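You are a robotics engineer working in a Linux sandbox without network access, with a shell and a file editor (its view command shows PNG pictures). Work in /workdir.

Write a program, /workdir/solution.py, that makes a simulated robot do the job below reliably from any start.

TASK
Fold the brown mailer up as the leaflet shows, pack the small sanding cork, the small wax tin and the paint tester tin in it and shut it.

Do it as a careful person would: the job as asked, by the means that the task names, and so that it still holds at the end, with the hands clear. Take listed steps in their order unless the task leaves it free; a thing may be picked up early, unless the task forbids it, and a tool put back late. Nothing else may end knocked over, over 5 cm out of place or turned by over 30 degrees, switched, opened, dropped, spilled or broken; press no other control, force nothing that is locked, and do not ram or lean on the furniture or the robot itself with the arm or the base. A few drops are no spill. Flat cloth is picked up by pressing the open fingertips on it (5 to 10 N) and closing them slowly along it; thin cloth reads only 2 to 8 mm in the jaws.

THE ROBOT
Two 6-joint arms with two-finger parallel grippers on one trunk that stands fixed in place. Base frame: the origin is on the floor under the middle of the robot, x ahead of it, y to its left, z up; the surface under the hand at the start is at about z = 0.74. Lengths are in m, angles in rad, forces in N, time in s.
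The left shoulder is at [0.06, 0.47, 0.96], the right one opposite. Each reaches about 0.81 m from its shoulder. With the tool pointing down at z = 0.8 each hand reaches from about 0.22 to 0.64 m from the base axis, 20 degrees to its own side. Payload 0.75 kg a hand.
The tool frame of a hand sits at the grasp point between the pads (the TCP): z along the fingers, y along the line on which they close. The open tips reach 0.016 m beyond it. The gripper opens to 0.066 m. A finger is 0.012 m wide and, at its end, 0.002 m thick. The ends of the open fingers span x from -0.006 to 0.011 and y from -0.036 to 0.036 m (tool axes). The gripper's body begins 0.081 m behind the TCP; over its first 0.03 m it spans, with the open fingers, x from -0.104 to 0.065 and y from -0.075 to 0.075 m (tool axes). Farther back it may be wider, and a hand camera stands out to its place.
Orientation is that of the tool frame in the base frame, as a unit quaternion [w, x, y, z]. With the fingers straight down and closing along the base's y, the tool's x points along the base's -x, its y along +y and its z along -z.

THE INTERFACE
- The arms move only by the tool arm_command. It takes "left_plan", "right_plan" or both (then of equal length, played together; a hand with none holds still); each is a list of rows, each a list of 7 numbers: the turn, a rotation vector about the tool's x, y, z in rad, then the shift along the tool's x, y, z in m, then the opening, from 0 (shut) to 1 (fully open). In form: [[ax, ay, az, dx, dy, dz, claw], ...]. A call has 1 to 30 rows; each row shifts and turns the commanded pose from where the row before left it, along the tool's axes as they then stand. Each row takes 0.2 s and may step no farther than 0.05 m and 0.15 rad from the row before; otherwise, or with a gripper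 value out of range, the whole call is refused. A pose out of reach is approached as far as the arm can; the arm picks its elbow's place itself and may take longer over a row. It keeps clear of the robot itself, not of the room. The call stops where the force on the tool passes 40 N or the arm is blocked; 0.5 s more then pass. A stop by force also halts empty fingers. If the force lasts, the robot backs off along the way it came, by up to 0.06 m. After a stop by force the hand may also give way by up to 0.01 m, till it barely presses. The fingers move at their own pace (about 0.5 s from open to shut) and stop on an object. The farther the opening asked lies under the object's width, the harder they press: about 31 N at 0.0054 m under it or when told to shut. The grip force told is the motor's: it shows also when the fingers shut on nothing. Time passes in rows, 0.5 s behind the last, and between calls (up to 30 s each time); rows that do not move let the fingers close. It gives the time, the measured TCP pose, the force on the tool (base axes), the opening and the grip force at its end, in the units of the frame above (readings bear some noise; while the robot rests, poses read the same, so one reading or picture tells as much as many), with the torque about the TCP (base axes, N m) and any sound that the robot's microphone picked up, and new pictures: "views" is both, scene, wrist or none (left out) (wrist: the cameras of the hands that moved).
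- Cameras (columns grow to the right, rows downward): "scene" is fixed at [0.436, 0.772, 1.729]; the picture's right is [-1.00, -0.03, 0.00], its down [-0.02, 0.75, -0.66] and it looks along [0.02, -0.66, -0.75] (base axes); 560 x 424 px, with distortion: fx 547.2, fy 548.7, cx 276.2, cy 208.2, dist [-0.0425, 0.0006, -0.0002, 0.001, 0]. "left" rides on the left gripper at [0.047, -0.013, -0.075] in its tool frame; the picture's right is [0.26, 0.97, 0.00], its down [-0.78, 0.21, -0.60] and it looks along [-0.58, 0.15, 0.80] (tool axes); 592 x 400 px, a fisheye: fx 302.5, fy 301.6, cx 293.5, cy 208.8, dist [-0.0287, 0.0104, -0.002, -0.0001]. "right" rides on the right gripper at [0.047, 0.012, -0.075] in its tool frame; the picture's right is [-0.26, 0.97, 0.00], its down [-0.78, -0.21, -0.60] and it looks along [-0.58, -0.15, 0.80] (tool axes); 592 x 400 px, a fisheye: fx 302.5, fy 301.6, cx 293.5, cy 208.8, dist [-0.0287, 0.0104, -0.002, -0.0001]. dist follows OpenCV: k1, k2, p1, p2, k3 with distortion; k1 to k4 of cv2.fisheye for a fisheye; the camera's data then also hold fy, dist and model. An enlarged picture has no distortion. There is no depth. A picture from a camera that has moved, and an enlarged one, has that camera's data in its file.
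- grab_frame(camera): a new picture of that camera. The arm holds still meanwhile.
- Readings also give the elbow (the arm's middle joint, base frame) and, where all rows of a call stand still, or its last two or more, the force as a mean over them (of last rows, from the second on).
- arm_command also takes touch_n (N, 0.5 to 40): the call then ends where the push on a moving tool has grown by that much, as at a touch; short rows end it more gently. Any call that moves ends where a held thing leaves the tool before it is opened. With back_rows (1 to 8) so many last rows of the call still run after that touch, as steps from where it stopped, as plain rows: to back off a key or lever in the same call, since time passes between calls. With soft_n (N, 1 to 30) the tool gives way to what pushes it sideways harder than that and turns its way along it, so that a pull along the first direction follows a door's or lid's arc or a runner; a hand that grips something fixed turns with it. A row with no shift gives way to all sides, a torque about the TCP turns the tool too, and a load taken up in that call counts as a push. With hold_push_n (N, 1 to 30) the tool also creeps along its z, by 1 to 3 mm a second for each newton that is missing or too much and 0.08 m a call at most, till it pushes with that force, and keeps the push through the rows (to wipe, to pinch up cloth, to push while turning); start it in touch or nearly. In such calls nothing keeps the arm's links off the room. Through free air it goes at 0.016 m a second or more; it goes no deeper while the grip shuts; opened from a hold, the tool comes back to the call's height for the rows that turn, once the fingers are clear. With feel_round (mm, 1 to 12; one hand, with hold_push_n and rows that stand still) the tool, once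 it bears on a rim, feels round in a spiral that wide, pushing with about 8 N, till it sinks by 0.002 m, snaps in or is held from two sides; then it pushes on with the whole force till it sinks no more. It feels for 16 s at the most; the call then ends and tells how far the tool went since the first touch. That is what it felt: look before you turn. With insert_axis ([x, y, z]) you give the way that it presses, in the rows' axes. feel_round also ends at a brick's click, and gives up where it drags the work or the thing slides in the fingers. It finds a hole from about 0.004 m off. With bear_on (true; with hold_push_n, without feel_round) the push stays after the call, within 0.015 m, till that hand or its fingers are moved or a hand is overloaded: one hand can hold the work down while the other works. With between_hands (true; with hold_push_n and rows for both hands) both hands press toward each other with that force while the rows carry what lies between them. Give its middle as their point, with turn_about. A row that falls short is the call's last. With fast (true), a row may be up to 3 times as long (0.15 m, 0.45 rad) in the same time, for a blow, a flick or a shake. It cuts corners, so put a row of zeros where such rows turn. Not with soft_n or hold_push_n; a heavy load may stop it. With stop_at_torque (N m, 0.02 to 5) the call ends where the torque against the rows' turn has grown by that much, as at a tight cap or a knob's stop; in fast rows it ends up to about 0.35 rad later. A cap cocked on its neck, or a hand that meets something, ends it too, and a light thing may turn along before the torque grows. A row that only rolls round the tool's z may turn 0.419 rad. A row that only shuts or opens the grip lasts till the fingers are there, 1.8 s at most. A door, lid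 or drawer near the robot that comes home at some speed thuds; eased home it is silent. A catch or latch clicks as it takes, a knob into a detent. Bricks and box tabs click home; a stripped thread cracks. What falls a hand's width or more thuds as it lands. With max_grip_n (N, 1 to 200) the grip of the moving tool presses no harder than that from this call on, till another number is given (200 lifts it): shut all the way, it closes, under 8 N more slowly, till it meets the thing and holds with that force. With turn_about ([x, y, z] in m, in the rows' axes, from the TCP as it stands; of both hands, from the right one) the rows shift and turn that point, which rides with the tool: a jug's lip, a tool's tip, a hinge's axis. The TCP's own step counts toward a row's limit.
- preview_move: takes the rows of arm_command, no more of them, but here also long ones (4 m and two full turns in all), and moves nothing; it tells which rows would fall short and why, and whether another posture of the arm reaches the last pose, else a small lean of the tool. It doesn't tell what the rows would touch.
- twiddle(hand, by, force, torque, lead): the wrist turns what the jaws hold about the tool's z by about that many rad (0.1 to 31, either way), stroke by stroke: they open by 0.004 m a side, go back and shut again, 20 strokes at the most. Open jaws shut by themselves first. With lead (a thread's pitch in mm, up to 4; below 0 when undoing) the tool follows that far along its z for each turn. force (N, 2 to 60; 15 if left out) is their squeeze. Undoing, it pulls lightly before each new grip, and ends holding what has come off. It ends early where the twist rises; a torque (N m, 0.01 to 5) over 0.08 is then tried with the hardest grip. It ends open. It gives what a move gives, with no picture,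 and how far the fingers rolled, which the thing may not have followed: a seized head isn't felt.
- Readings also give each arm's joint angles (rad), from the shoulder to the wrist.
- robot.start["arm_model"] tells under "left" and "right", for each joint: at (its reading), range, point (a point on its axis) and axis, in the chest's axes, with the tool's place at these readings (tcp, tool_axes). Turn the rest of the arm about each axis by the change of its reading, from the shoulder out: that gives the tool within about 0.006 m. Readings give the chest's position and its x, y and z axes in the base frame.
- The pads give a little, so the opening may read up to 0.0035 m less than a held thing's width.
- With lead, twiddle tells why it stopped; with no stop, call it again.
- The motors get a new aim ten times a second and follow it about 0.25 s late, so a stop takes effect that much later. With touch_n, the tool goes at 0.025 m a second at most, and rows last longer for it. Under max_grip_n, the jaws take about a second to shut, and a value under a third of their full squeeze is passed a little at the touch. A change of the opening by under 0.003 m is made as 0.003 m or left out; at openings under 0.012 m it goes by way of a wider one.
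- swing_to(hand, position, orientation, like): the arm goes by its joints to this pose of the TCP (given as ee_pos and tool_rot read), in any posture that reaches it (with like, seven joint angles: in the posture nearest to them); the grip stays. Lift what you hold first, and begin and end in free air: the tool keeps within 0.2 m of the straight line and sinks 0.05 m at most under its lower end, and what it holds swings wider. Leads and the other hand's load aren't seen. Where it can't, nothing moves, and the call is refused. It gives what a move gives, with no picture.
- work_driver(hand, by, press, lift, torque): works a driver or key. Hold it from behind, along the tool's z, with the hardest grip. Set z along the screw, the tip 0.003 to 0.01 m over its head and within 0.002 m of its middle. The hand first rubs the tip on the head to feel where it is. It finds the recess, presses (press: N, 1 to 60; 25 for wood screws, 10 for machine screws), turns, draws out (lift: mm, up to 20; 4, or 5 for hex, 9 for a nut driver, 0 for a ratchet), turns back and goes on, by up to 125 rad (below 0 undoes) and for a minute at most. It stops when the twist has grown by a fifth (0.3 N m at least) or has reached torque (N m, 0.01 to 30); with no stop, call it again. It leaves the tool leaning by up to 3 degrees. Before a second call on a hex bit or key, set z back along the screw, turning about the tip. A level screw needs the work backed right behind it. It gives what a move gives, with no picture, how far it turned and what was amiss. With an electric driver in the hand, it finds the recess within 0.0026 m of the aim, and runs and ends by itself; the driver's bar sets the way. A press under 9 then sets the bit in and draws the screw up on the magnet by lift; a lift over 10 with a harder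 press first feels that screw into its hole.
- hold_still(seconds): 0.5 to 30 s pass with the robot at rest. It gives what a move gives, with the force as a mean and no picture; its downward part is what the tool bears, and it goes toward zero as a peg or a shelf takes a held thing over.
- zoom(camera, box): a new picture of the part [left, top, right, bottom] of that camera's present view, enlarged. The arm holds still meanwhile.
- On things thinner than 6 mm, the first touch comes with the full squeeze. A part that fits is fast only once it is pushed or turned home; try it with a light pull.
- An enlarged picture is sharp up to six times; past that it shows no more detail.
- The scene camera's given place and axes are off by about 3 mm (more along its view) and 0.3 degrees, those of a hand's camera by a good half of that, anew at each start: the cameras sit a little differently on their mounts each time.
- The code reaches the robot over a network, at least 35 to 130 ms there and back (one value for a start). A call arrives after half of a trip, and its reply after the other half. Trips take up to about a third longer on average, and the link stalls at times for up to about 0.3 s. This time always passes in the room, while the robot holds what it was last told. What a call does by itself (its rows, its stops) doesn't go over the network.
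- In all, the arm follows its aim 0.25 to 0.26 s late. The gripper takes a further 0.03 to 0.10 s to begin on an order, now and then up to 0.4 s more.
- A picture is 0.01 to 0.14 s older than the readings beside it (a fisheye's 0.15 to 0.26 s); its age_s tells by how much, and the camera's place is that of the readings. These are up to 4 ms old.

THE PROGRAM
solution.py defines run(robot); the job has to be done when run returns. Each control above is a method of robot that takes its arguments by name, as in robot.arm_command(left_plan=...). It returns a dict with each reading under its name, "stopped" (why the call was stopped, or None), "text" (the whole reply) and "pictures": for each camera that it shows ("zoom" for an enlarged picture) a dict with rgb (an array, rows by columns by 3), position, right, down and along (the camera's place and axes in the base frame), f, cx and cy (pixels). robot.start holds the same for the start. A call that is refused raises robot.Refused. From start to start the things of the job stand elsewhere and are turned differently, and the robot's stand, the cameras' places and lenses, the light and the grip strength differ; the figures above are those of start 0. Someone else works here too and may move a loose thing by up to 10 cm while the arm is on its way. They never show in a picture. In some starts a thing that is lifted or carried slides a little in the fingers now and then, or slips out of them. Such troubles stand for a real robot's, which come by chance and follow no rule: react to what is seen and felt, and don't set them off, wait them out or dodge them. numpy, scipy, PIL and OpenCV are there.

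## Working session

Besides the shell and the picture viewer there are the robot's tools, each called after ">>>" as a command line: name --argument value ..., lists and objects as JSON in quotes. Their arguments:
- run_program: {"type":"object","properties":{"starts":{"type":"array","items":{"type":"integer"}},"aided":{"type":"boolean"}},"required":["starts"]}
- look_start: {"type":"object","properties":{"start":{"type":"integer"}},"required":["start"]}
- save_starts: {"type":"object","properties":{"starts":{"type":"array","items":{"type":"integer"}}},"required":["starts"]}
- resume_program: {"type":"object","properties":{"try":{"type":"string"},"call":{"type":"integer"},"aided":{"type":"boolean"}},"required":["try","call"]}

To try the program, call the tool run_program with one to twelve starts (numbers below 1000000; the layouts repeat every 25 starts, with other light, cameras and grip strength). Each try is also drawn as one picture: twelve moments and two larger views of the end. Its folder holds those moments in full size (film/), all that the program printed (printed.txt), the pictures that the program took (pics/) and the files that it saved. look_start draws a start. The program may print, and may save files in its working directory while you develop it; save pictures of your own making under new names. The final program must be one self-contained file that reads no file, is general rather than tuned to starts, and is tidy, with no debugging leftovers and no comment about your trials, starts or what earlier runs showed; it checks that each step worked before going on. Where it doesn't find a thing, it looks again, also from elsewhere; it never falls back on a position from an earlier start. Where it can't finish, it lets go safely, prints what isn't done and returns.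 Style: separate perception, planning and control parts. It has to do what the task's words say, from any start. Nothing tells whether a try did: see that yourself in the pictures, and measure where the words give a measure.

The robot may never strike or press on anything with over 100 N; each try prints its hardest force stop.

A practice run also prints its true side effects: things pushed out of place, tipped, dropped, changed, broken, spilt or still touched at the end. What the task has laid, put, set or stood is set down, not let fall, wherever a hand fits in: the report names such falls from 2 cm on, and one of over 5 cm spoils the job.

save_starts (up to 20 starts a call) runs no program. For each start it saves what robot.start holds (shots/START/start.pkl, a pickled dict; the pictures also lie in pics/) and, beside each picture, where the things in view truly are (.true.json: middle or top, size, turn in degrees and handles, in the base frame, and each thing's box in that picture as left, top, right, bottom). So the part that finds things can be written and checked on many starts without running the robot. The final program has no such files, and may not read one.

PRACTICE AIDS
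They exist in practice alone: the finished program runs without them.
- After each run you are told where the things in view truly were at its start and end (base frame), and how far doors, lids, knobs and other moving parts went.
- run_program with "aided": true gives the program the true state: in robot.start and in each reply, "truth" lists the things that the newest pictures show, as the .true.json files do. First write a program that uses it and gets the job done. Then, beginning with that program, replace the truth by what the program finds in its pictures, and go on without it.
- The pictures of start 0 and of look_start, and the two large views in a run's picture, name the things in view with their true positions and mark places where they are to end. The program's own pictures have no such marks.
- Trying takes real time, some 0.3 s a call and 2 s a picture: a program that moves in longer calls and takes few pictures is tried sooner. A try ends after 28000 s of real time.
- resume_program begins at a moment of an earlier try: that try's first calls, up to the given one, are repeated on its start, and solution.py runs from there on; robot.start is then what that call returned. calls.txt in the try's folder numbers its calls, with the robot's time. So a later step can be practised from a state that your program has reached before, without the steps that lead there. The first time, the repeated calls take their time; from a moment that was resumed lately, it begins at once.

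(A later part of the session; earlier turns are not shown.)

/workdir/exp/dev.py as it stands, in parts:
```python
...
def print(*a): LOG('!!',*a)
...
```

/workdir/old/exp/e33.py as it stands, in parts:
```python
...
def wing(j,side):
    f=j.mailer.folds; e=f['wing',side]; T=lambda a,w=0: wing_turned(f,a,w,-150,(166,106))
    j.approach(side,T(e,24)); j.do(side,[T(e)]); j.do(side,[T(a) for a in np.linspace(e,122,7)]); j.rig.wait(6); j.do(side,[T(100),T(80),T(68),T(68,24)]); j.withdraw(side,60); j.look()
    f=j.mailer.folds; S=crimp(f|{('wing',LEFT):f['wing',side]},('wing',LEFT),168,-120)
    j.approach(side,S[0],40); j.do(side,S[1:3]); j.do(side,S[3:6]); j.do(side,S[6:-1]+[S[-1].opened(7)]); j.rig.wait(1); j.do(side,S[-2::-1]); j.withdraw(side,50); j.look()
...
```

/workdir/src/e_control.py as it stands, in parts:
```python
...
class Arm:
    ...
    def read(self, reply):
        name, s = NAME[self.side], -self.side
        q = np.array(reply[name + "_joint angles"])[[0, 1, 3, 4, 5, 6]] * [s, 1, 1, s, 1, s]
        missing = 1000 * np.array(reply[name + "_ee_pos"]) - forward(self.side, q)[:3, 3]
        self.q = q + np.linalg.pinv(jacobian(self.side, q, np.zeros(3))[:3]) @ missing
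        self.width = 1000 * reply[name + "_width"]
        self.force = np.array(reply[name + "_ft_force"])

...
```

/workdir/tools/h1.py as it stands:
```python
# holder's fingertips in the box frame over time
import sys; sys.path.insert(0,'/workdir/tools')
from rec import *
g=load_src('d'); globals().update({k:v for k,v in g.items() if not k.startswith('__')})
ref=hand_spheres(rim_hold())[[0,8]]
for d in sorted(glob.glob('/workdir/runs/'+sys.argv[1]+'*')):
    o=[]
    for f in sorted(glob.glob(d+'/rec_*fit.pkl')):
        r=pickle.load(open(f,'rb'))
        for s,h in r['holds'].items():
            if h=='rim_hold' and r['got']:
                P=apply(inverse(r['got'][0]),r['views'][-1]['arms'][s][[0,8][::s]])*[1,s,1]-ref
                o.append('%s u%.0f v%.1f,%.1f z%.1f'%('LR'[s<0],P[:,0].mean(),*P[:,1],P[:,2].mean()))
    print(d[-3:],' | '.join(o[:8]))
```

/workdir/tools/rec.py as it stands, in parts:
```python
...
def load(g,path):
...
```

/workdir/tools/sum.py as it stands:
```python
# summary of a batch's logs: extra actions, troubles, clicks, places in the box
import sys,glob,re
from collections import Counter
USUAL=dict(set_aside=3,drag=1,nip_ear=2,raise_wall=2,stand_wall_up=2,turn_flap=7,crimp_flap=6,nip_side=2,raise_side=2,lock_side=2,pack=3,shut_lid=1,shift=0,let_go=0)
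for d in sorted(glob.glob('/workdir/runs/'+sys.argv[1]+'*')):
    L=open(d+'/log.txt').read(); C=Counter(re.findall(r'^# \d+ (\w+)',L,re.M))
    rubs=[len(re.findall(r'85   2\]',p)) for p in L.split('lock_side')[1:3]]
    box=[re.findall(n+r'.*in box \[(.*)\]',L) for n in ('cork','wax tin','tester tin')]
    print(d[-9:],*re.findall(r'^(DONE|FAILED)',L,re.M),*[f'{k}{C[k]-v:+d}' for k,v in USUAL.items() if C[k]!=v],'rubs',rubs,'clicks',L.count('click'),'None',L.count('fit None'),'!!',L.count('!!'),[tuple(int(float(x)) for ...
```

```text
truly, at the end (base frame, m): brown mailer middle [0.373, 0.074, 0.741], turned -74.0 degrees; brown mailer inside top [0.377, 0.075, 0.743], turned -74.0 degrees; small wax tin middle [0.339, 0.093, 0.753], turned -11.0 degrees; paint tester tin middle [0.372, 0.06, 0.756], turned 80.0 degrees; brown mailer left lid wing middle [0.373, 0.152, 0.847], turned to 94.0 degrees (shut 90.0, open 0.0); brown mailer tuck flap middle [0.381, 0.076, 0.89], turned to 104.1 degrees (shut 90.0, open 0.0); brown mailer left wall top middle [0.349, 0.155, 0.799], turned to 92.9 degrees (shut 90.0, open 0.0); brown mailer lid middle [0.413, 0.085, 0.851], turned to 11.7 degrees (shut 90.0, open 0.0); brown mailer left outer wall middle [0.348, 0.159, 0.771], turned to 89.5 degrees (shut 90.0, open 0.0); brown mailer left inner wall middle [0.35, 0.152, 0.771], turned to 86.4 degrees (shut 90.0, open 0.0); brown mailer back wall middle [0.424, 0.088, 0.771], turned to 90.6 degrees (shut 90.0, open 0.0); brown mailer right lid wing middle [0.414, 0.007, 0.847], turned to 95.2 degrees (shut 90.0, open 0.0); brown mailer front wall middle [0.32, 0.059, 0.77], turned to 89.3 degrees (shut 90.0, open 0.0); brown mailer right wall top middle [0.396, -0.008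, 0.799], turned to 94.6 degrees (shut 90.0, open 0.0); brown mailer right outer wall middle [0.397, -0.012, 0.771], turned to 89.5 degrees (shut 90.0, open 0.0); brown mailer right inner wall middle [0.395, -0.005, 0.77], turned to 84.7 degrees (shut 90.0, open 0.0)
truly, parts that move: brown mailer back wall turns from 90 (shut) to 0 (open) degrees: -0 at the start, -0 to 141.2 on the way, 90.6 at the end; brown mailer left inner wall turns from 90 (shut) to 0 (open) degrees: 0 at the start, -0.2 to 104.4 on the way, 86.4 at the end; brown mailer front wall turns from 90 (shut) to 0 (open) degrees: 0 at the start, 0 to 140.4 on the way, 89.3 at the end; brown mailer right outer wall turns from 90 (shut) to 0 (open) degrees: -0 at the start, -0.3 to 90.5 on the way, 89.5 at the end; brown mailer right back ear turns from 90 (shut) to 0 (open) degrees: 0 at the start, -16.1 to 169.1 on the way, 89.5 at the end; brown mailer left wall top turns from 90 (shut) to 0 (open) degrees: 0 at the start, 0 to 95 on the way, 92.9 at the end; brown mailer left outer wall turns from 90 (shut) to 0 (open) degrees: -0 at the start, -0.2 to 90.6 on the way, 89.5 at the end; brown mailer left front ear turns from 90 (shut) to 0 (open) degrees: -0 at the start, -12.5 to 168.5 on the way, 89.5 at the end

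start 144: the program ran to its end; ended at 1388 s after 789 calls; force stops 5, the hardest at 48 N; side effects: none; picture: runs/069_start144/film.png
truly, at the start (base frame, m): brown mailer middle [0.297, -0.059, 0.741], turned -90.0 degrees; small sanding cork middle [0.324, 0.331, 0.749], turned 111.0 degrees; brown mailer inside top [0.301, -0.059, 0.743], turned -90.0 degrees; small wax tin middle [0.401, 0.208, 0.75], turned 74.0 degrees; paint tester tin middle [0.493, 0.274, 0.753], turned -133.0 degrees; brown mailer left inner wall middle [0.296, 0.123, 0.741], turned to 0.0 degrees (shut 90.0, open 0.0); brown mailer left outer wall middle [0.296, 0.058, 0.741], turned to -0.0 degrees (shut 90.0, open 0.0); brown mailer front wall middle [0.214, -0.059, 0.741], turned to -0.0 degrees (shut 90.0, open 0.0); brown mailer left front ear middle [0.215, 0.049, 0.741], turned to -0.0 degrees (shut 90.0, open 0.0); brown mailer left wall top middle [0.296, 0.091, 0.741], turned to 0.0 degrees (shut 90.0, open 0.0); brown mailer back wall middle [0.38, -0.059, 0.741], turned to -0.0 degrees (shut 90.0, open 0.0); brown mailer left back ear middle [0.378, 0.05, 0.741], turned to 0.0 degrees (shut 90.0, open 0.0); brown mailer right outer wall middle [0.297, -0.177, 0.741], turned to -0.0 degrees (shut 90.0, open 0.0); brown mailer right front ear middle [0.215, -0.168, 0.741], turned to -0.0 degrees (shut 90.0, open 0.0); brown mailer lid middle [0.461, -0.059, 0.741], turned to -0.0 degrees (shut 90.0, open 0.0); brown mailer right back ear middle [0.378, -0.167, 0.741], turned to 0.0 degrees (shut 90.0, open 0.0)
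truly, at the end (base frame, m): brown mailer middle [0.366, 0.013, 0.741], turned -69.0 degrees; small sanding cork middle [0.386, -0.027, 0.752], turned 115.0 degrees; brown mailer inside top [0.37, 0.015, 0.743], turned -69.0 degrees; small wax tin middle [0.33, 0.052, 0.753], turned 48.0 degrees; paint tester tin middle [0.386, 0.037, 0.756], turned 138.0 degrees; brown mailer left lid wing middle [0.36, 0.092, 0.848], turned to 92.6 degrees (shut 90.0, open 0.0); brown mailer right lid wing middle [0.415, -0.049, 0.848], turned to 94.7 degrees (shut 90.0, open 0.0); brown mailer left wall top middle [0.335, 0.092, 0.799], turned to 93.2 degrees (shut 90.0, open 0.0); brown mailer tuck flap middle [0.375, 0.016, 0.893], turned to 99.3 degrees (shut 90.0, open 0.0); brown mailer right wall top middle [0.398, -0.066, 0.799], turned to 94.8 degrees (shut 90.0, open 0.0); brown mailer lid middle [0.407, 0.029, 0.851], turned to 10.2 degrees (shut 90.0, open 0.0); brown mailer left outer wall middle [0.334, 0.096, 0.771], turned to 89.5 degrees (shut 90.0, open 0.0); brown mailer left inner wall middle [0.337, 0.089, 0.771], turned to 86.1 degrees (shut 90.0, open 0.0); brown mailer right outer wall middle [0.399, -0.069, 0.771], turned to 89.5 degrees (shut 90.0, open 0.0); brown mailer back wall middle [0.416, 0.033, 0.771], turned to 90.8 degrees (shut 90.0, open 0.0); brown mailer front wall middle [0.316, -0.007, 0.77], turned to 89.5 degrees (shut 90.0, open 0.0)
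truly, parts that move: brown mailer left inner wall turns from 90 (shut) to 0 (open) degrees: 0 at the start, -0.1 to 110.4 on the way, 86.1 at the end; brown mailer left outer wall turns from 90 (shut) to 0 (open) degrees: -0 at the start, -0.4 to 90.5 on the way, 89.5 at the end; brown mailer front wall turns from 90 (shut) to 0 (open) degrees: -0 at the start, -0 to 140.2 on the way, 89.5 at the end; brown mailer left front ear turns from 90 (shut) to 0 (open) degrees: -0 at the start, -12.1 to 172 on the way, 89.5 at the end; brown mailer left wall top turns from 90 (shut) to 0 (open) degrees: 0 at the start, -0.2 to 96 on the way, 93.2 at the end; brown mailer back wall turns from 90 (shut) to 0 (open) degrees: -0 at the start, -0 to 140.6 on the way, 90.8 at the end; brown mailer left back ear turns from 90 (shut) to 0 (open) degrees: 0 at the start, -1 to 168.8 on the way, 89.5 at the end; brown mailer right outer wall turns from 90 (shut) to 0 (open) degrees: -0 at the start, -0.2 to 90.5 on the way, 89.5 at the end

start 145: the program ran to its end; ended at 1391 s after 807 calls; force stops 4, the hardest at 50 N; side effects: none; picture: runs/069_start145/film.png
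truly, at the start (base frame, m): brown mailer middle [0.399, -0.178, 0.741], turned -128.0 degrees; small sanding cork middle [0.375, 0.121, 0.749], turned -2.0 degrees; brown mailer inside top [0.402, -0.18, 0.743], turned -128.0 degrees; small wax tin middle [0.506, 0.077, 0.75], turned -153.0 degrees; paint tester tin middle [0.277, 0.132, 0.753], turned -132.0 degrees; brown mailer right front ear middle [0.267, -0.212, 0.741], turned to -0.0 degrees (shut 90.0, open 0.0); brown mailer front wall middle [0.334, -0.126, 0.741], turned to 0.0 degrees (shut 90.0, open 0.0); brown mailer right outer wall middle [0.326, -0.27, 0.741], turned to -0.0 degrees (shut 90.0, open 0.0); brown mailer left front ear middle [0.402, -0.042, 0.741], turned to -0.0 degrees (shut 90.0, open 0.0); brown mailer right wall top middle [0.306, -0.295, 0.741], turned to 0.0 degrees (shut 90.0, open 0.0); brown mailer right inner wall middle [0.286, -0.32, 0.741], turned to 0.0 degrees (shut 90.0, open 0.0); brown mailer right back ear middle [0.395, -0.313, 0.741], turned to 0.0 degrees (shut 90.0, open 0.0); brown mailer back wall middle [0.464, -0.229, 0.741], turned to -0.0 degrees (shut 90.0, open 0.0); brown mailer left outer wall middle [0.472, -0.085, 0.741], turned to -0.0 degrees (shut 90.0, open 0.0); brown mailer left wall top middle [0.492, -0.06, 0.741], turned to 0.0 degrees (shut 90.0, open 0.0); brown mailer left inner wall middle [0.511, -0.035, 0.741], turned to 0.0 degrees (shut 90.0, open 0.0)
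truly, at the end (base frame, m): brown mailer middle [0.392, 0.014, 0.742], turned -77.0 degrees; small sanding cork middle [0.406, -0.028, 0.753], turned -72.0 degrees; brown mailer inside top [0.396, 0.015, 0.743], turned -77.0 degrees; small wax tin middle [0.364, 0.056, 0.753], turned 170.0 degrees; paint tester tin middle [0.414, 0.03, 0.756], turned 180.0 degrees; brown mailer left lid wing middle [0.382, 0.09, 0.835], turned to 93.2 degrees (shut 90.0, open 0.0); brown mailer left wall top middle [0.372, 0.097, 0.8], turned to 83.2 degrees (shut 90.0, open 0.0); brown mailer right lid wing middle [0.417, -0.057, 0.835], turned to 93.1 degrees (shut 90.0, open 0.0); brown mailer right wall top middle [0.411, -0.068, 0.799], turned to 95.0 degrees (shut 90.0, open 0.0); brown mailer left outer wall middle [0.371, 0.101, 0.771], turned to 89.6 degrees (shut 90.0, open 0.0); brown mailer left inner wall middle [0.373, 0.094, 0.772], turned to 96.1 degrees (shut 90.0, open 0.0); brown mailer tuck flap middle [0.371, 0.01, 0.876], turned to 92.0 degrees (shut 90.0, open 0.0); brown mailer lid middle [0.418, 0.021, 0.845], turned to 29.6 degrees (shut 90.0, open 0.0); brown mailer right front ear middle [0.382, -0.075, 0.769], turned to 89.5 degrees (shut 90.0, open 0.0); brown mailer right outer wall middle [0.412, -0.072, 0.771], turned to 89.5 degrees (shut 90.0, open 0.0); brown mailer right inner wall middle [0.41, -0.065, 0.77], turned to 84.2 degrees (shut 90.0, open 0.0)
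truly, parts that move: brown mailer right front ear turns from 90 (shut) to 0 (open) degrees: -0 at the start, -17.8 to 169.1 on the way, 89.5 at the end; brown mailer front wall turns from 90 (shut) to 0 (open) degrees: 0 at the start, 0 to 140.8 on the way, 89.6 at the end; brown mailer right outer wall turns from 90 (shut) to 0 (open) degrees: -0 at the start, -0.1 to 90.5 on the way, 89.5 at the end; brown mailer left front ear turns from 90 (shut) to 0 (open) degrees: -0 at the start, -13.3 to 170.1 on the way, 89.5 at the end; brown mailer right wall top turns from 90 (shut) to 0 (open) degrees: 0 at the start, 0 to 99 on the way, 95 at the end; brown mailer right inner wall turns from 90 (shut) to 0 (open) degrees: 0 at the start, 0 to 101.8 on the way, 84.2 at the end; brown mailer right back ear turns from 90 (shut) to 0 (open) degrees: 0 at the start, -15.1 to 169.5 on the way, 89.5 at the end; brown mailer back wall turns from 90 (shut) to 0 (open) degrees: -0 at the start, -0 to 140.8 on the way, 90.8 at the end

start 146: the program ran to its end; ended at 1484 s after 843 calls; force stops 2, the hardest at 51 N; side effects: none; picture: runs/069_start146/film.png
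truly, at the start (base frame, m): brown mailer middle [0.415, -0.153, 0.742], turned -175.0 degrees; small sanding cork middle [0.412, 0.106, 0.749], turned 56.0 degrees; brown mailer inside top [0.416, -0.157, 0.743], turned -175.0 degrees; small wax tin middle [0.311, 0.18, 0.75], turned 62.0 degrees; paint tester tin middle [0.422, 0.195, 0.753], turned 126.0 degrees; brown mailer back wall middle [0.422, -0.236, 0.742], turned to -0.0 degrees (shut 90.0, open 0.0); brown mailer right outer wall middle [0.298, -0.163, 0.742], turned to -0.0 degrees (shut 90.0, open 0.0); brown mailer right back ear middle [0.314, -0.244, 0.742], turned to -0.0 degrees (shut 90.0, open 0.0); brown mailer front wall middle [0.409, -0.071, 0.742], turned to -0.0 degrees (shut 90.0, open 0.0); brown mailer right wall top middle [0.266, -0.166, 0.742], turned to -0.0 degrees (shut 90.0, open 0.0); brown mailer right front ear middle [0.301, -0.081, 0.742], turned to 0.0 degrees (shut 90.0, open 0.0); brown mailer right inner wall middle [0.234, -0.168, 0.742], turned to -0.0 degrees (shut 90.0, open 0.0); brown mailer lid middle [0.429, -0.317, 0.742], turned to 0.0 degrees (shut 90.0, open 0.0); brown mailer left outer wall middle [0.533, -0.144, 0.742], turned to -0.0 degrees (shut 90.0, open 0.0); brown mailer left back ear middle [0.53, -0.226, 0.742], turned to -0.0 degrees (shut 90.0, open 0.0); brown mailer right lid wing middle [0.331, -0.326, 0.742], turned to -0.0 degrees (shut 90.0, open 0.0)
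truly, at the end (base frame, m): brown mailer middle [0.417, 0.017, 0.742], turned -81.0 degrees; small sanding cork middle [0.43, -0.026, 0.753], turned -76.0 degrees; brown mailer inside top [0.421, 0.018, 0.743], turned -81.0 degrees; small wax tin middle [0.395, 0.063, 0.753], turned 15.0 degrees; paint tester tin middle [0.444, 0.031, 0.756], turned 68.0 degrees; brown mailer left lid wing middle [0.409, 0.092, 0.825], turned to 94.1 degrees (shut 90.0, open 0.0); brown mailer tuck flap middle [0.383, 0.012, 0.861], turned to 88.3 degrees (shut 90.0, open 0.0); brown mailer left wall top middle [0.404, 0.101, 0.799], turned to 92.8 degrees (shut 90.0, open 0.0); brown mailer right lid wing middle [0.433, -0.057, 0.825], turned to 93.3 degrees (shut 90.0, open 0.0); brown mailer left outer wall middle [0.403, 0.105, 0.771], turned to 89.5 degrees (shut 90.0, open 0.0); brown mailer right wall top middle [0.431, -0.067, 0.799], turned to 95.1 degrees (shut 90.0, open 0.0); brown mailer lid middle [0.437, 0.02, 0.839], turned to 42.6 degrees (shut 90.0, open 0.0); brown mailer left inner wall middle [0.404, 0.098, 0.771], turned to 86.5 degrees (shut 90.0, open 0.0); brown mailer right outer wall middle [0.431, -0.07, 0.771], turned to 89.5 degrees (shut 90.0, open 0.0); brown mailer right inner wall middle [0.43, -0.063, 0.77], turned to 84.2 degrees (shut 90.0, open 0.0); brown mailer front wall middle [0.364, 0.009, 0.77], turned to 89.5 degrees (shut 90.0, open 0.0)
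truly, parts that move: brown mailer back wall turns from 90 (shut) to 0 (open) degrees: -0 at the start, -0 to 141.3 on the way, 89.2 at the end; brown mailer right outer wall turns from 90 (shut) to 0 (open) degrees: -0 at the start, -0.1 to 90.5 on the way, 89.5 at the end; brown mailer right back ear turns from 90 (shut) to 0 (open) degrees: -0 at the start, -15.6 to 170.4 on the way, 89.5 at the end; brown mailer front wall turns from 90 (shut) to 0 (open) degrees: -0 at the start, -0 to 140.7 on the way, 89.5 at the end; brown mailer right wall top turns from 90 (shut) to 0 (open) degrees: -0 at the start, -0 to 98.7 on the way, 95.1 at the end; brown mailer right front ear turns from 90 (shut) to 0 (open) degrees: 0 at the start, -17.6 to 170.7 on the way, 89.5 at the end; brown mailer right inner wall turns from 90 (shut) to 0 (open) degrees: -0 at the start, -0 to 100.4 on the way, 84.2 at the end; brown mailer lid turns from 90 (shut) to 0 (open) degrees: 0 at the start, -2.2 to 76.5 on the way, 42.6 at the end

start 147: the program ran to its end; ended at 1366 s after 812 calls; force stops 4, the hardest at 48 N; side effects: none; picture: runs/069_start147/film.png
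truly, at the start (base frame, m): brown mailer middle [0.339, -0.079, 0.742], turned -51.0 degrees; small sanding cork middle [0.352, 0.291, 0.749], turned -104.0 degrees; brown mailer inside top [0.342, -0.077, 0.743], turned -51.0 degrees; small wax tin middle [0.464, 0.269, 0.75], turned -168.0 degrees; paint tester tin middle [0.629, 0.189, 0.753], turned 5.0 degrees; brown mailer left lid wing middle [0.405, 0.101, 0.742], turned to -0.0 degrees (shut 90.0, open 0.0); brown mailer front wall middle [0.275, -0.131, 0.742], turned to -0.0 degrees (shut 90.0, open 0.0); brown mailer left front ear middle [0.207, -0.046, 0.742], turned to -0.0 degrees (shut 90.0, open 0.0); brown mailer left back ear middle [0.334, 0.057, 0.742], turned to -0.0 degrees (shut 90.0, open 0.0); brown mailer left outer wall middle [0.265, 0.012, 0.742], turned to -0.0 degrees (shut 90.0, open 0.0); brown mailer tuck flap middle [0.527, 0.074, 0.742], turned to 0.0 degrees (shut 90.0, open 0.0); brown mailer left wall top middle [0.244, 0.037, 0.742], turned to -0.0 degrees (shut 90.0, open 0.0); brown mailer back wall middle [0.403, -0.027, 0.742], turned to -0.1 degrees (shut 90.0, open 0.0); brown mailer right front ear middle [0.344, -0.215, 0.742], turned to -0.0 degrees (shut 90.0, open 0.0); brown mailer lid middle [0.466, 0.025, 0.742], turned to -0.0 degrees (shut 90.0, open 0.0); brown mailer left inner wall middle [0.224, 0.062, 0.742], turned to -0.0 degrees (shut 90.0, open 0.0)
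truly, at the end (base frame, m): brown mailer middle [0.339, 0.005, 0.742], turned -64.0 degrees; small sanding cork middle [0.363, -0.03, 0.753], turned -59.0 degrees; brown mailer inside top [0.343, 0.007, 0.743], turned -64.0 degrees; small wax tin middle [0.296, 0.038, 0.753], turned 178.0 degrees; paint tester tin middle [0.352, 0.029, 0.756], turned -25.0 degrees; brown mailer left lid wing middle [0.331, 0.086, 0.85], turned to 93.3 degrees (shut 90.0, open 0.0); brown mailer right lid wing middle [0.397, -0.051, 0.85], turned to 93.0 degrees (shut 90.0, open 0.0); brown mailer right wall top middle [0.376, -0.072, 0.799], turned to 95.0 degrees (shut 90.0, open 0.0); brown mailer lid middle [0.383, 0.027, 0.852], turned to 6.3 degrees (shut 90.0, open 0.0); brown mailer tuck flap middle [0.357, 0.014, 0.896], turned to 100.8 degrees (shut 90.0, open 0.0); brown mailer left wall top middle [0.302, 0.082, 0.799], turned to 92.6 degrees (shut 90.0, open 0.0); brown mailer right outer wall middle [0.377, -0.075, 0.771], turned to 89.5 degrees (shut 90.0, open 0.0); brown mailer left outer wall middle [0.301, 0.085, 0.771], turned to 89.5 degrees (shut 90.0, open 0.0); brown mailer left inner wall middle [0.304, 0.079, 0.771], turned to 86.7 degrees (shut 90.0, open 0.0); brown mailer back wall middle [0.388, 0.029, 0.771], turned to 89.5 degrees (shut 90.0, open 0.0); brown mailer front wall middle [0.29, -0.018, 0.77], turned to 89.2 degrees (shut 90.0, open 0.0)
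truly, parts that move: brown mailer left lid wing turns from 90 (shut) to 0 (open) degrees: -0 at the start, -0 to 172 on the way, 93.3 at the end; brown mailer front wall turns from 90 (shut) to 0 (open) degrees: -0 at the start, -0 to 140.4 on the way, 89.2 at the end; brown mailer left front ear turns from 90 (shut) to 0 (open) degrees: -0 at the start, -12.5 to 168.6 on the way, 89.5 at the end; brown mailer left back ear turns from 90 (shut) to 0 (open) degrees: -0 at the start, -0.9 to 172 on the way, 89.5 at the end; brown mailer left outer wall turns from 90 (shut) to 0 (open) degrees: -0 at the start, -0.6 to 90.6 on the way, 89.5 at the end; brown mailer tuck flap turns from 90 (shut) to 0 (open) degrees: 0 at the start, 0 to 172 on the way, 100.8 at the end; brown mailer left wall top turns from 90 (shut) to 0 (open) degrees: -0 at the start, -0 to 96.5 on the way, 92.6 at the end; brown mailer back wall turns from 90 (shut) to 0 (open) degrees: -0.1 at the start, -0.1 to 140.9 on the way, 89.5 at the end

start 148: the program ran to its end; ended at 1442 s after 844 calls; force stops 4, the hardest at 51 N; side effects: none; picture: runs/069_start148/film.png
truly, at the start (base frame, m): brown mailer middle [0.448, -0.099, 0.742], turned 132.0 degrees; small sanding cork middle [0.575, 0.098, 0.749], turned -85.0 degrees; brown mailer inside top [0.445, -0.102, 0.743], turned 132.0 degrees; small wax tin middle [0.301, 0.217, 0.75], turned -56.0 degrees; paint tester tin middle [0.389, 0.148, 0.753], turned 45.0 degrees; brown mailer right back ear middle [0.315, -0.073, 0.742], turned to -0.0 degrees (shut 90.0, open 0.0); brown mailer back wall middle [0.386, -0.155, 0.742], turned to -0.0 degrees (shut 90.0, open 0.0); brown mailer right outer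 wall middle [0.37, -0.012, 0.742], turned to -0.0 degrees (shut 90.0, open 0.0); brown mailer right lid wing middle [0.26, -0.136, 0.742], turned to -0.0 degrees (shut 90.0, open 0.0); brown mailer right wall top middle [0.349, 0.012, 0.742], turned to -0.0 degrees (shut 90.0, open 0.0); brown mailer lid middle [0.326, -0.209, 0.742], turned to 0.0 degrees (shut 90.0, open 0.0); brown mailer right inner wall middle [0.328, 0.036, 0.742], turned to -0.0 degrees (shut 90.0, open 0.0); brown mailer right front ear middle [0.437, 0.036, 0.742], turned to -0.0 degrees (shut 90.0, open 0.0); brown mailer front wall middle [0.51, -0.044, 0.742], turned to -0.0 degrees (shut 90.0, open 0.0); brown mailer tuck flap middle [0.268, -0.26, 0.741], turned to 0.0 degrees (shut 90.0, open 0.0); brown mailer left back ear middle [0.46, -0.235, 0.742], turned to -0.0 degrees (shut 90.0, open 0.0)
truly, at the end (base frame, m): brown mailer middle [0.418, 0.009, 0.742], turned -76.0 degrees; small sanding cork middle [0.432, -0.033, 0.753], turned -72.0 degrees; brown mailer inside top [0.422, 0.01, 0.743], turned -76.0 degrees; small wax tin middle [0.389, 0.051, 0.753], turned -90.0 degrees; paint tester tin middle [0.437, 0.023, 0.756], turned -6.0 degrees; brown mailer left lid wing middle [0.411, 0.085, 0.838], turned to 93.7 degrees (shut 90.0, open 0.0); brown mailer left wall top middle [0.398, 0.092, 0.799], turned to 93.6 degrees (shut 90.0, open 0.0); brown mailer right lid wing middle [0.448, -0.062, 0.838], turned to 93.6 degrees (shut 90.0, open 0.0); brown mailer left outer wall middle [0.397, 0.095, 0.771], turned to 89.5 degrees (shut 90.0, open 0.0); brown mailer left inner wall middle [0.399, 0.088, 0.771], turned to 85.7 degrees (shut 90.0, open 0.0); brown mailer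 right wall top middle [0.439, -0.074, 0.799], turned to 95.0 degrees (shut 90.0, open 0.0); brown mailer tuck flap middle [0.403, 0.005, 0.883], turned to 87.8 degrees (shut 90.0, open 0.0); brown mailer lid middle [0.448, 0.016, 0.847], turned to 25.4 degrees (shut 90.0, open 0.0); brown mailer right outer wall middle [0.44, -0.077, 0.771], turned to 89.5 degrees (shut 90.0, open 0.0); brown mailer right inner wall middle [0.438, -0.07, 0.77], turned to 84.3 degrees (shut 90.0, open 0.0); brown mailer back wall middle [0.471, 0.022, 0.771], turned to 90.4 degrees (shut 90.0, open 0.0)
truly, parts that move: brown mailer right back ear turns from 90 (shut) to 0 (open) degrees: -0 at the start, -17.2 to 168.6 on the way, 89.5 at the end; brown mailer back wall turns from 90 (shut) to 0 (open) degrees: -0 at the start, -0 to 141.2 on the way, 90.4 at the end; brown mailer right outer wall turns from 90 (shut) to 0 (open) degrees: -0 at the start, -0.4 to 90.5 on the way, 89.5 at the end; brown mailer right lid wing turns from 90 (shut) to 0 (open) degrees: -0 at the start, -0.3 to 172 on the way, 93.6 at the end; brown mailer right wall top turns from 90 (shut) to 0 (open) degrees: -0 at the start, -0 to 98.8 on the way, 95 at the end; brown mailer lid turns from 90 (shut) to 0 (open) degrees: 0 at the start, -2.1 to 47 on the way, 25.4 at the end; brown mailer right inner wall turns from 90 (shut) to 0 (open) degrees: -0 at the start, -0 to 106.4 on the way, 84.3 at the end; brown mailer right front ear turns from 90 (shut) to 0 (open) degrees: -0 at the start, -16.5 to 169.3 on the way, 89.5 at the end

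start 149: the program ran to its end; ended at 1462 s after 844 calls; force stops 4, the hardest at 52 N; side effects: none; picture: runs/069_start149/film.png
truly, at the start (base frame, m): brown mailer middle [0.424, -0.118, 0.742], turned 178.0 degrees; small sanding cork middle [0.47, 0.074, 0.749], turned -117.0 degrees; brown mailer inside top [0.424, -0.122, 0.743], turned 178.0 degrees; small wax tin middle [0.506, 0.216, 0.75], turned -59.0 degrees; paint tester tin middle [0.332, 0.167, 0.753], turned 177.0 degrees; brown mailer right outer wall middle [0.306, -0.114, 0.742], turned to -0.0 degrees (shut 90.0, open 0.0); brown mailer right wall top middle [0.274, -0.113, 0.742], turned to -0.0 degrees (shut 90.0, open 0.0); brown mailer right back ear middle [0.313, -0.196, 0.742], turned to -0.0 degrees (shut 90.0, open 0.0); brown mailer right inner wall middle [0.242, -0.112, 0.742], turned to -0.0 degrees (shut 90.0, open 0.0); brown mailer right front ear middle [0.318, -0.033, 0.742], turned to -0.0 degrees (shut 90.0, open 0.0); brown mailer back wall middle [0.421, -0.201, 0.742], turned to -0.0 degrees (shut 90.0, open 0.0); brown mailer front wall middle [0.426, -0.035, 0.742], turned to -0.0 degrees (shut 90.0, open 0.0); brown mailer right lid wing middle [0.32, -0.28, 0.742], turned to -0.0 degrees (shut 90.0, open 0.0); brown mailer lid middle [0.419, -0.282, 0.742], turned to 0.0 degrees (shut 90.0, open 0.0); brown mailer left outer wall middle [0.541, -0.122, 0.742], turned to -0.0 degrees (shut 90.0, open 0.0); brown mailer left back ear middle [0.53, -0.203, 0.742], turned to -0.0 degrees (shut 90.0, open 0.0)
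truly, at the end (base frame, m): brown mailer middle [0.404, 0.019, 0.742], turned -79.0 degrees; small sanding cork middle [0.418, -0.025, 0.753], turned -75.0 degrees; brown mailer inside top [0.408, 0.02, 0.743], turned -79.0 degrees; small wax tin middle [0.377, 0.061, 0.753], turned -90.0 degrees; paint tester tin middle [0.427, 0.032, 0.756], turned 122.0 degrees; brown mailer left lid wing middle [0.392, 0.094, 0.825], turned to 93.1 degrees (shut 90.0, open 0.0); brown mailer tuck flap middle [0.371, 0.013, 0.86], turned to 92.7 degrees (shut 90.0, open 0.0); brown mailer left wall top middle [0.387, 0.103, 0.799], turned to 93.2 degrees (shut 90.0, open 0.0); brown mailer right lid wing middle [0.422, -0.055, 0.825], turned to 92.9 degrees (shut 90.0, open 0.0); brown mailer lid middle [0.423, 0.023, 0.839], turned to 41.2 degrees (shut 90.0, open 0.0); brown mailer left outer wall middle [0.387, 0.106, 0.771], turned to 89.5 degrees (shut 90.0, open 0.0); brown mailer right wall top middle [0.421, -0.064, 0.799], turned to 95.0 degrees (shut 90.0, open 0.0); brown mailer right outer wall middle [0.421, -0.068, 0.771], turned to 89.5 degrees (shut 90.0, open 0.0); brown mailer right inner wall middle [0.42, -0.061, 0.77], turned to 84.3 degrees (shut 90.0, open 0.0); brown mailer front wall middle [0.351, 0.008, 0.77], turned to 89.2 degrees (shut 90.0, open 0.0); brown mailer back wall middle [0.457, 0.03, 0.771], turned to 90.3 degrees (shut 90.0, open 0.0)
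truly, parts that move: brown mailer right outer wall turns from 90 (shut) to 0 (open) degrees: -0 at the start, -0.3 to 90.5 on the way, 89.5 at the end; brown mailer right wall top turns from 90 (shut) to 0 (open) degrees: -0 at the start, -0 to 99.1 on the way, 95 at the end; brown mailer right back ear turns from 90 (shut) to 0 (open) degrees: -0 at the start, -16.6 to 169.1 on the way, 89.5 at the end; brown mailer right inner wall turns from 90 (shut) to 0 (open) degrees: -0 at the start, -0 to 108.6 on the way, 84.3 at the end; brown mailer right front ear turns from 90 (shut) to 0 (open) degrees: -0 at the start, -16.2 to 170.4 on the way, 89.5 at the end; brown mailer back wall turns from 90 (shut) to 0 (open) degrees: -0 at the start, -0.1 to 141.3 on the way, 90.3 at the end; brown mailer front wall turns from 90 (shut) to 0 (open) degrees: -0 at the start, -0 to 140.3 on the way, 89.2 at the end; brown mailer right lid wing turns from 90 (shut) to 0 (open) degrees: -0 at the start, -0.7 to 170.4 on the way, 92.9 at the end
```

```bash
cd /workdir; python3 tools/sum.py 069; python3 tools/h1.py 069 | cut -c1-150; awk '/shut_lid/{f=1} f' runs/069_start125/log.txt | cut -c1-230 | head -14;  awk '/shut_lid/{f=1} f' runs/069_start133/log.txt | cut -c1-230 | head -8; awk '/shut_lid/{f=1} f' runs/069_start136/log.txt | cut -c1-200 | head -8
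```

```text
_start125 FAILED set_aside+1 drag+1 shut_lid+3 let_go+4 rubs [1, 0] clicks 4 None 0 !! 4 [(5, -46, 12), (-21, 46, 13), (25, 10, 16)]
_start129 FAILED drag+2 shut_lid+3 let_go+4 rubs [1, 0] clicks 4 None 0 !! 4 [(6, -46, 12), (-22, 46, 13), (25, 7, 16)]
_start133 FAILED drag+1 shut_lid+3 let_go+3 rubs [1, 2] clicks 4 None 0 !! 3 [(6, -47, 12), (-23, 46, 13), (25, 8, 16)]
_start134 FAILED drag+1 pack+1 shut_lid+3 let_go+5 rubs [0, 0] clicks 4 None 0 !! 5 [(3, -46, 12), (-24, 46, 13), (22, 8, 16)]
_start136 DONE rubs [0, 1] clicks 4 None 0 !! 0 [(4, -46, 12), (-22, 46, 13), (25, 9, 16)]
_start138 FAILED set_aside+1 drag+1 shut_lid+3 let_go+4 rubs [0, 1] clicks 4 None 0 !! 4 [(4, -46, 12), (-19, 45, 13), (22, 8, 16)]
_start144 FAILED pack+1 shut_lid+3 let_go+5 rubs [1, 0] clicks 4 None 0 !! 5 [(7, -46, 12), (-20, 47, 13), (25, 9, 16)]
_start145 FAILED drag+2 shut_lid+3 let_go+4 rubs [1, 1] clicks 4 None 0 !! 4 [(5, -46, 12), (-20, 46, 13), (24, 9, 16)]
_start146 FAILED drag+3 shut_lid+3 let_go+2 rubs [1, 0] clicks 4 None 0 !! 2 [(5, -46, 12), (-19, 46, 13), (26, 8, 16)]
_start147 FAILED drag+2 shut_lid+3 let_go+4 rubs [0, 0] clicks 4 None 0 !! 4 [(6, -46, 12), (-20, 46, 13), (23, 8, 16)]
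_start148 FAILED drag+4 shut_lid+3 let_go+4 rubs [0, 0] clicks 4 None 0 !! 4 [(3, -45, 12), (-21, 45, 13), (24, 8, 16)]
_start149 FAILED drag+3 shut_lid+3 let_go+4 rubs [1, 2] clicks 4 None 0 !! 5 [(6, -46, 12), (-20, 45, 13), (24, 8, 16)]
125 L u-2 v-2.0,-1.4 z-1.5 | L u-2 v-4.1,-2.9 z-1.8 | L u-2 v-8.9,-3.5 z-2.4 | R u-7 v-6.1,-5.0 z-2.7 | R u-8 v-6.7,-5.9 z-2.5 | R u-8 v-9.2,-6.0 z-3.
129 L u-3 v-3.0,-2.4 z-1.7 | L u-3 v-4.7,-3.8 z-2.3 | L u-2 v-4.9,-3.3 z-2.3 | R u-2 v-2.7,-2.1 z-2.1 | R u-2 v-4.0,-3.5 z-2.3 | R u-3 v-6.0,-3.8 z-2.
133 L u-8 v-5.5,-4.9 z-3.5 | L u-8 v-6.1,-5.5 z-3.5 | L u-8 v-6.6,-5.9 z-3.7 | R u-8 v-5.3,-4.4 z-2.6 | R u-9 v-5.4,-4.8 z-2.7 | R u-9 v-5.1,-4.5 z-2.
134 L u-3 v-2.1,-1.4 z-2.0 | L u-3 v-3.8,-2.6 z-2.7 | L u-3 v-7.7,-3.2 z-3.0 | L u-4 v-8.8,-4.3 z-3.0 | R u-3 v-2.9,-2.1 z-1.7 | R u-3 v-4.3,-3.2 z-2.
136 L u-2 v-2.9,-2.2 z-1.8 | L u-2 v-4.5,-3.6 z-2.1 | L u-1 v-4.7,-3.1 z-2.3 | R u-5 v-0.3,1.3 z1.0 | R u-7 v0.0,1.5 z0.9 | R u-7 v-0.3,2.0 z0.9 | R u
138 L u-2 v-2.4,-1.5 z-1.3 | L u-3 v-3.8,-2.4 z-1.8 | L u-3 v-7.8,-2.8 z-2.2 | R u-2 v-2.8,-1.8 z-2.1 | R u-2 v-5.0,-3.7 z-2.2 | R u-2 v-7.7,-3.7 z-2.
144 L u-2 v-2.7,-2.0 z-1.4 | L u-2 v-4.4,-3.6 z-1.7 | L u-3 v-7.6,-3.9 z-2.3 | R u-1 v-2.0,-1.1 z-1.3 | R u-1 v-3.7,-2.5 z-1.7 | R u-2 v-7.6,-3.1 z-2.
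145 L u-6 v0.4,2.0 z0.9 | L u-7 v-0.6,1.0 z0.8 | L u-7 v-1.1,1.4 z0.8 | R u-6 v-5.2,-4.0 z-2.1 | R u-8 v-5.6,-4.7 z-2.4 | R u-7 v-8.5,-4.9 z-2.7 | R u
146 L u-1 v-2.0,-1.4 z-1.6 | L u-2 v-4.2,-2.6 z-2.2 | L u-1 v-6.9,-3.4 z-2.3 | R u-5 v-6.9,-6.3 z-3.5 | R u-5 v-6.8,-6.5 z-3.6 | R u-5 v-6.8,-6.3 z-3.
147 L u-8 v-4.8,-3.2 z-1.5 | L u-8 v-5.4,-3.7 z-1.6 | L u-9 v-9.8,-4.3 z-2.3 | R u-2 v-2.8,-1.9 z-1.6 | R u-3 v-4.4,-3.5 z-1.9 | R u-3 v-7.3,-4.1 z-2.
148 L u-2 v-1.8,-1.7 z-2.1 | L u-2 v-3.7,-3.3 z-2.4 | L u-3 v-7.7,-3.6 z-2.8 | R u-3 v-2.8,-2.2 z-2.0 | R u-3 v-4.7,-3.5 z-2.6 | R u-3 v-6.1,-3.7 z-2.
149 L u-4 v-2.7,-1.9 z-1.6 | L u-4 v-4.5,-3.2 z-2.0 | L u-4 v-4.7,-3.1 z-2.4 | L u-5 v-5.6,-4.0 z-2.4 | R u-5 v-5.5,-5.2 z-2.6 | R u-5 v-5.6,-5.3 z-2.
# 699 shut_lid | t 1212 real 2156  
    700 r [-20  71  62] m [-1  0  0] f [0 0 0] w50  box 429 33 742 yaw -88 tilt 0
    ?? 707 fit [ 0.4  0.5 -0.4] tuck 55/50 tL 82/94 iL 98/86 tR 82/95
    710 r [-12  82  66] m [-4 -4  0] f [ 2 -2 -6] w50  
    711 r [-12  82  66] m [-9 -5 -2] f [  2  -3 -13] w50  
    ?? 714 fit [ 0.4 -2.  -0.3] tuck 55/50 tR 82/95 iR 98/85
    718 l [-40   0  82] m [43  1 48] f [ -8   3 -28] w22 lid=26 tuck=136 iR=84 wR=95 box 423 33 742 yaw -87 tilt 0
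  call 719 {'stopped': 'stopped in row 6 (left hand): the force on the tool passed its limit at 50 N (the readings are from after the stop); the commanded pose is now the measured one'}
    719 l [-33   0  62] m [0 0 0] f [0 0 0] w7 lid=21 tuck=172 wR=92 box 419 34 741 yaw -86 tilt 0
!! While trying to fold the lid: stopped in row 6 (left hand): the force on the tool passed its limit at 50 N (the readings are from after the stop); the commanded pose is now the measured one.
# 719 let_go | t 1244 real 2210  
    720 l [ 12   3 134] m [-2  1  0] f [ 3 -4 -2] w21 lid=15 tuck=144 box 416 34 742 yaw -85 tilt 0
    721 l [  5  19 211] m [-2  0 -4] f [ 4 -4 -1] w24 lid=12 tuck=92 box 408 35 742 yaw -81 tilt 0
    723 r [-27 124 111] m [ 1  2 -3] f [0 0 1] w66  box 408 30 742 yaw -82 tilt 0
# 682 shut_lid | t 1231 real 2172  
    ?? 690 fit [1.  0.1 0.2] tuck 55/51 tL 82/94 iL 98/85 tR 82/95
    694 r [-12  82  66] m [-10  -5  -2] f [  3  -3 -13] w50  box 420 34 744 yaw -92 tilt 1
    ?? 697 fit [-0.8 -0.7  0. ] tuck 56/51 tR 82/95 iR 98/85
    701 l [-40   0  82] m [23 -2 24] f [ -8   4 -11] w23 lid=48 tuck=144 iR=84 wR=100 box 416 34 742 yaw -90 tilt 0
  call 702 {'stopped': 'stopped in row 7 (left hand): the force on the tool passed its limit at 44 N (the readings are from after the stop); the commanded pose is now the measured one'}
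!! While trying to fold the lid: stopped in row 7 (left hand): the force on the tool passed its limit at 44 N (the readings are from after the stop); the commanded pose is now the measured one.
# 702 let_go | t 1267 real 2238  
# 660 shut_lid | t 1141 real 2061  
    ?? 668 fit [0.3 0.2 0.2] tuck 55/50 tL 82/94 iL 98/85
    ?? 675 fit [0.3 0.1 0.2] tuck 56/50
    679 l [-40   0  82] m [-2 -2  0] f [-1  2  4] w20 lid=75 tuck=101 tL=94 
    680 l [-33   0  62] m [-4  1 -4] f [ 0  0 -3] w0 lid=92 tuck=88 box 425 34 741 yaw -94 tilt 0
    ?? 693 fit [-0.5  0.3  0.6] tL 82/94 iL 98/86
    ?? 699 fit [0.8 0.3 0.5] lid 86/92 tuck 83/88 tL 82/94 iL 98/86
DONE 699 1217 real 2197  
```

```bash
cd /workdir
grep -H '!!' runs/069_*/log.txt | grep -v "fold the lid: stopped" | cut -c10-260; for s in 134 144; do grep -B6 -A7 -m1 '!!' runs/069_start$s/log.txt | cut -c1-150 | grep -v "call "; done; grep -A3 " drag " runs/069_start148/log.txt | grep "^#" | cut -c1-100; grep -H "^# [0-9]* shut " runs/069_*/log.txt | cut -c15-36 | tr '\n' ' '; sed -n '/^class Step/,/^def /p' src/a_geom.py
```

```text
start134/log.txt:!! While trying to pack the sanding cork: stopped in row 4 (left hand): the force on the tool passed its limit at 49 N (the readings are from after the stop); the commanded pose is now the measured one.
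start144/log.txt:!! While trying to pack the paint tester tin: stopped in row 4 (left hand): the force on the tool passed its limit at 48 N (the readings are from after the stop); the commanded pose is now the measured one.
start149/log.txt:!! While letting go: the arm could not follow.
    527 r [-18  83  15] m [ 0  1 -3] f [-1  1  3] w14 iR=98 
    ?? 538 fit [-0.6 -1.8 -0.3] oR 94/90 tR 90/81
# 538 pack_things | t 933 real 1702  
# 538 pack sanding cork | t 933 real 1702  
    seen sanding cork [335. 403. 749.] 150.0 0 in box [-99. 365.   9.]
!! While trying to pack the sanding cork: stopped in row 4 (left hand): the force on the tool passed its limit at 49 N (the readings are from after th
# 544 let_go | t 943 real 1717  
# 552 pack sanding cork | t 951 real 1732  
    ? 556 sanding cork False [278. 400.  60.] [282. 404.  59.]
    seen sanding cork [282. 404. 749.] 149.0 0 in box [-152.  365.    9.]
    seen sanding cork [282. 404. 749.] 149.0 0 in box [-152.  365.    9.]
    569 l [  2 -51  18] m [ 0  0 -1] f [-1  1  1] w52  box 428 34 741 yaw -91 tilt 0
    seen sanding cork [430. -12. 752.] 93.0 0 in box [  3. -46.  12.]
# 548 pack wax tin | t 987 real 1795  
    seen wax tin [429. 400. 750.] 89.0 0 in box [ -0. 370.  10.]
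    seen wax tin [404.  77. 753.] 26.0 0 in box [-20.  47.  13.]
# 568 pack paint tester tin | t 1018 real 1836  
    seen paint tester tin [328. 497. 753.] -118.0 0 in box [-103.  465.   13.]
!! While trying to pack the paint tester tin: stopped in row 4 (left hand): the force on the tool passed its limit at 48 N (the readings are from afte
# 574 let_go | t 1027 real 1846  
# 582 pack paint tester tin | t 1035 real 1860  
    seen paint tester tin [283. 513. 753.] -122.0 0 in box [-148.  480.   13.]
    seen paint tester tin [283. 513. 753.] -122.0 0 in box [-148.  480.   13.]
    seen paint tester tin [448.  39. 756.] 113.0 0 in box [25.  9. 16.]
# 606 shut | t 1073 real 1911  
# 606 turn_flap -1 ('wing', -1) rim_hold 122 6 | t 1073 real 1911  
# 101 drag | t 159 real 259  
# 122 drag | t 195 real 321  
# 144 drag | t 232 real 385  
# 166 drag | t 268 real 469  
# 188 drag | t 304 real 527  
125/log.txt:# 618 shut 129/log.txt:# 614 shut 133/log.txt:# 601 shut 134/log.txt:# 618 shut 136/log.txt:# 579 shut 138/log.txt:# 617 shut 144/log.txt:# 606 shut 145/log.txt:# 623 shut 146/log.txt:# 642 shut 147/log.txt:# 624 shut 148/log.txt:# 662 shut 149/log.txt:# 651 shut class Step(NamedTuple):
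    """A waypoint of a hand: its pose, its opening, and the force (N) that its fingertips exert."""

    pose: np.ndarray
    opening: float
    push: np.ndarray = np.zeros(3)

    def placed(self, frame):
        return Step(frame @ self.pose, self.opening, frame[:3, :3] @ self.push)

    def mirrored(self, side):
        """A step planned for the left hand, as the hand on `side` makes it."""
        S = np.diag([1.0, side, 1.0, 1.0])
        return Step(S @ self.pose @ S, self.opening, S[:3, :3] @ self.push)

    def moved(self, by):
        return Step(shifted(self.pose, by), self.opening)

    def pushing(self, push):
        return Step(self.pose, self.opening, np.asarray(push, float))

    def opened(self, opening):
        return Step(self.pose, opening, self.push)

    @property
    def lowest(self):
        """The lowest corner of the fingertips."""
        ys = self.opening / 2 + np.array([0.0, 2.0])
        corners = apply(self.pose, [(x, y, TIP[2]) for x in (-2.5, 8.5) for y in (*ys, *-ys)])
        return corners[corners[:, 2].argmin()]

    def placed_like(self, other):
        """The same bearing, with the fingertips where the other step has them."""
        return self.moved(apply(other.pose, TIP) - apply(self.pose, TIP))

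    def resting_at(self, level):
        return self.moved((level - self.lowest[2]) * EZ)

    def toward(self, other, s):
        return Step(blend(self.pose, other.pose, s), (1 - s) * self.opening + s * other.opening,
                    (1 - s) * self.push + s * other.push)


class Trouble(Exception):
    """A step could not be done."""
```

```bash
cd /workdir && cat > tools/dist.py <<'E'
# moves of things between recordings that the robot did not mean (disturbances)
import sys,glob,pickle,re,numpy as np
for d in sorted(x for a in sys.argv[1:] for x in glob.glob('/workdir/runs/'+a+'*')):
    L=open(d+'/log.txt').read(); acts=[(int(n),a,r) for n,a,r in re.findall(r'^# (\d+) (\w+) ?(.*?) ?\|',L,re.M)]
    last={}; o=[]
    for f in sorted(glob.glob(d+'/rec_*.pkl')):
        r=pickle.load(open(f,'rb'))
        for k in ('small sanding cork','small wax tin','paint tester tin'):
            if k in r['th']:
                c=np.array(r['th'][k]['centre'])*1000
                if k in last and np.linalg.norm(c-last[k])>5 and np.linalg.norm(c-last[k])<110:
                    act=[a for a in acts if a[0]<r['n']][-1]
                    if act[1] in('pack','set_aside') and not (abs(c[0]-425)<60 and abs(c[1]-40)<90 and act[1]=='pack') or act[1] not in('pack','set_aside','shut_lid','let_go','shift','turn_flap','crimp_flap'): o.append(f"{r['n']} {act[1]} {k.split()[1]} {(c-last[k])[:2].round()}")
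                last[k]=c
    if o: print(d[-12:],*o,sep=' | ')
E
python3 tools/dist.py 058 059 068 069; grep -B3 -A4 "shift" runs/068_start130/log.txt | cut -c1-140; grep -A12 "^# 101 drag" runs/069_start148/log.txt | cut -c1-130; grep "box" runs/069_start148/log.txt | sed -n 1,14p | grep -o "box.*" | tr '\n' ';'
```

```text
068_start135 | 94 set_aside wax [ 4. 86.]
068_start137 | 63 set_aside sanding [ 3. 80.]
069_start144 | 82 set_aside sanding [ 5. 68.]
069_start146 | 64 set_aside tester [ 57. -17.]
069_start147 | 77 set_aside sanding [-23. 106.]
    ?? 531 fit [ 0.5 -0.1  0.5] tR 90/82
# 531 pack_things | t 931 real 1750  
# 531 pack sanding cork | t 931 real 1750  
# 531 shift | t 931 real 1750  
    535 l [-54  35  35] m [ 0 -1  1] f [0 0 1] w2  box 420 42 742 yaw -91 tilt 0
    536 l [-54  34  36] m [ 2 -1  2] f [ 0 -1  0] w2  box 421 41 744 yaw -91 tilt 0
    537 l [-52  33  44] m [ 1 -1  0] f [-1  1  2] w26  box 421 41 741 yaw -91 tilt 0
    seen sanding cork [432. 399. 749.] 151.0 0 in box [  5. 358.   9.]
# 101 drag | t 159 real 259  
    110 l [  74 -137    6] m [ 2 -1  0] f [ 4  4 -7] w20  box 428 -66 742 yaw 167 tilt 0
    115 r [  -2 -183   12] m [ 2  2 -6] f [-3 -3 -2] w26  
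    116 r [  32 -172   91] m [ 4 -1 -4] f [-1 -1 -1] w26  
    ?? 122 fit [-2.7  1.2  0.4]
# 122 drag | t 195 real 321  
    132 l [ -56 -153    3] m [ 2 -7  0] f [ 4  1 -8] w20  box 396 1 742 yaw -146 tilt 0
# 144 drag | t 232 real 385  
    154 l [-145   -9    3] m [-2 -2  0] f [ 0 -1 -7] w21  box 341 1 741 yaw -110 tilt 0
# 166 drag | t 268 real 469  
    176 l [-71  98   7] m [0 3 0] f [  6  -9 -15] w20  box 324 -2 741 yaw -99 tilt 0
# 188 drag | t 304 real 527  
    198 l [222  34   6] m [-1  2  0] f [  7  -4 -10] w20  box 309 2 741 yaw -92 tilt 0
box 448 -99 742 yaw 132 tilt 0;box ;box ;box ;box ;box ;box ;box ;box ;box ;box 428 -66 742 yaw 167 tilt 0;box 396 1 742 yaw -146 tilt 0;box 341 1 741 yaw -110 tilt 0;box 324 -2 741 yaw -99 tilt 0;
```

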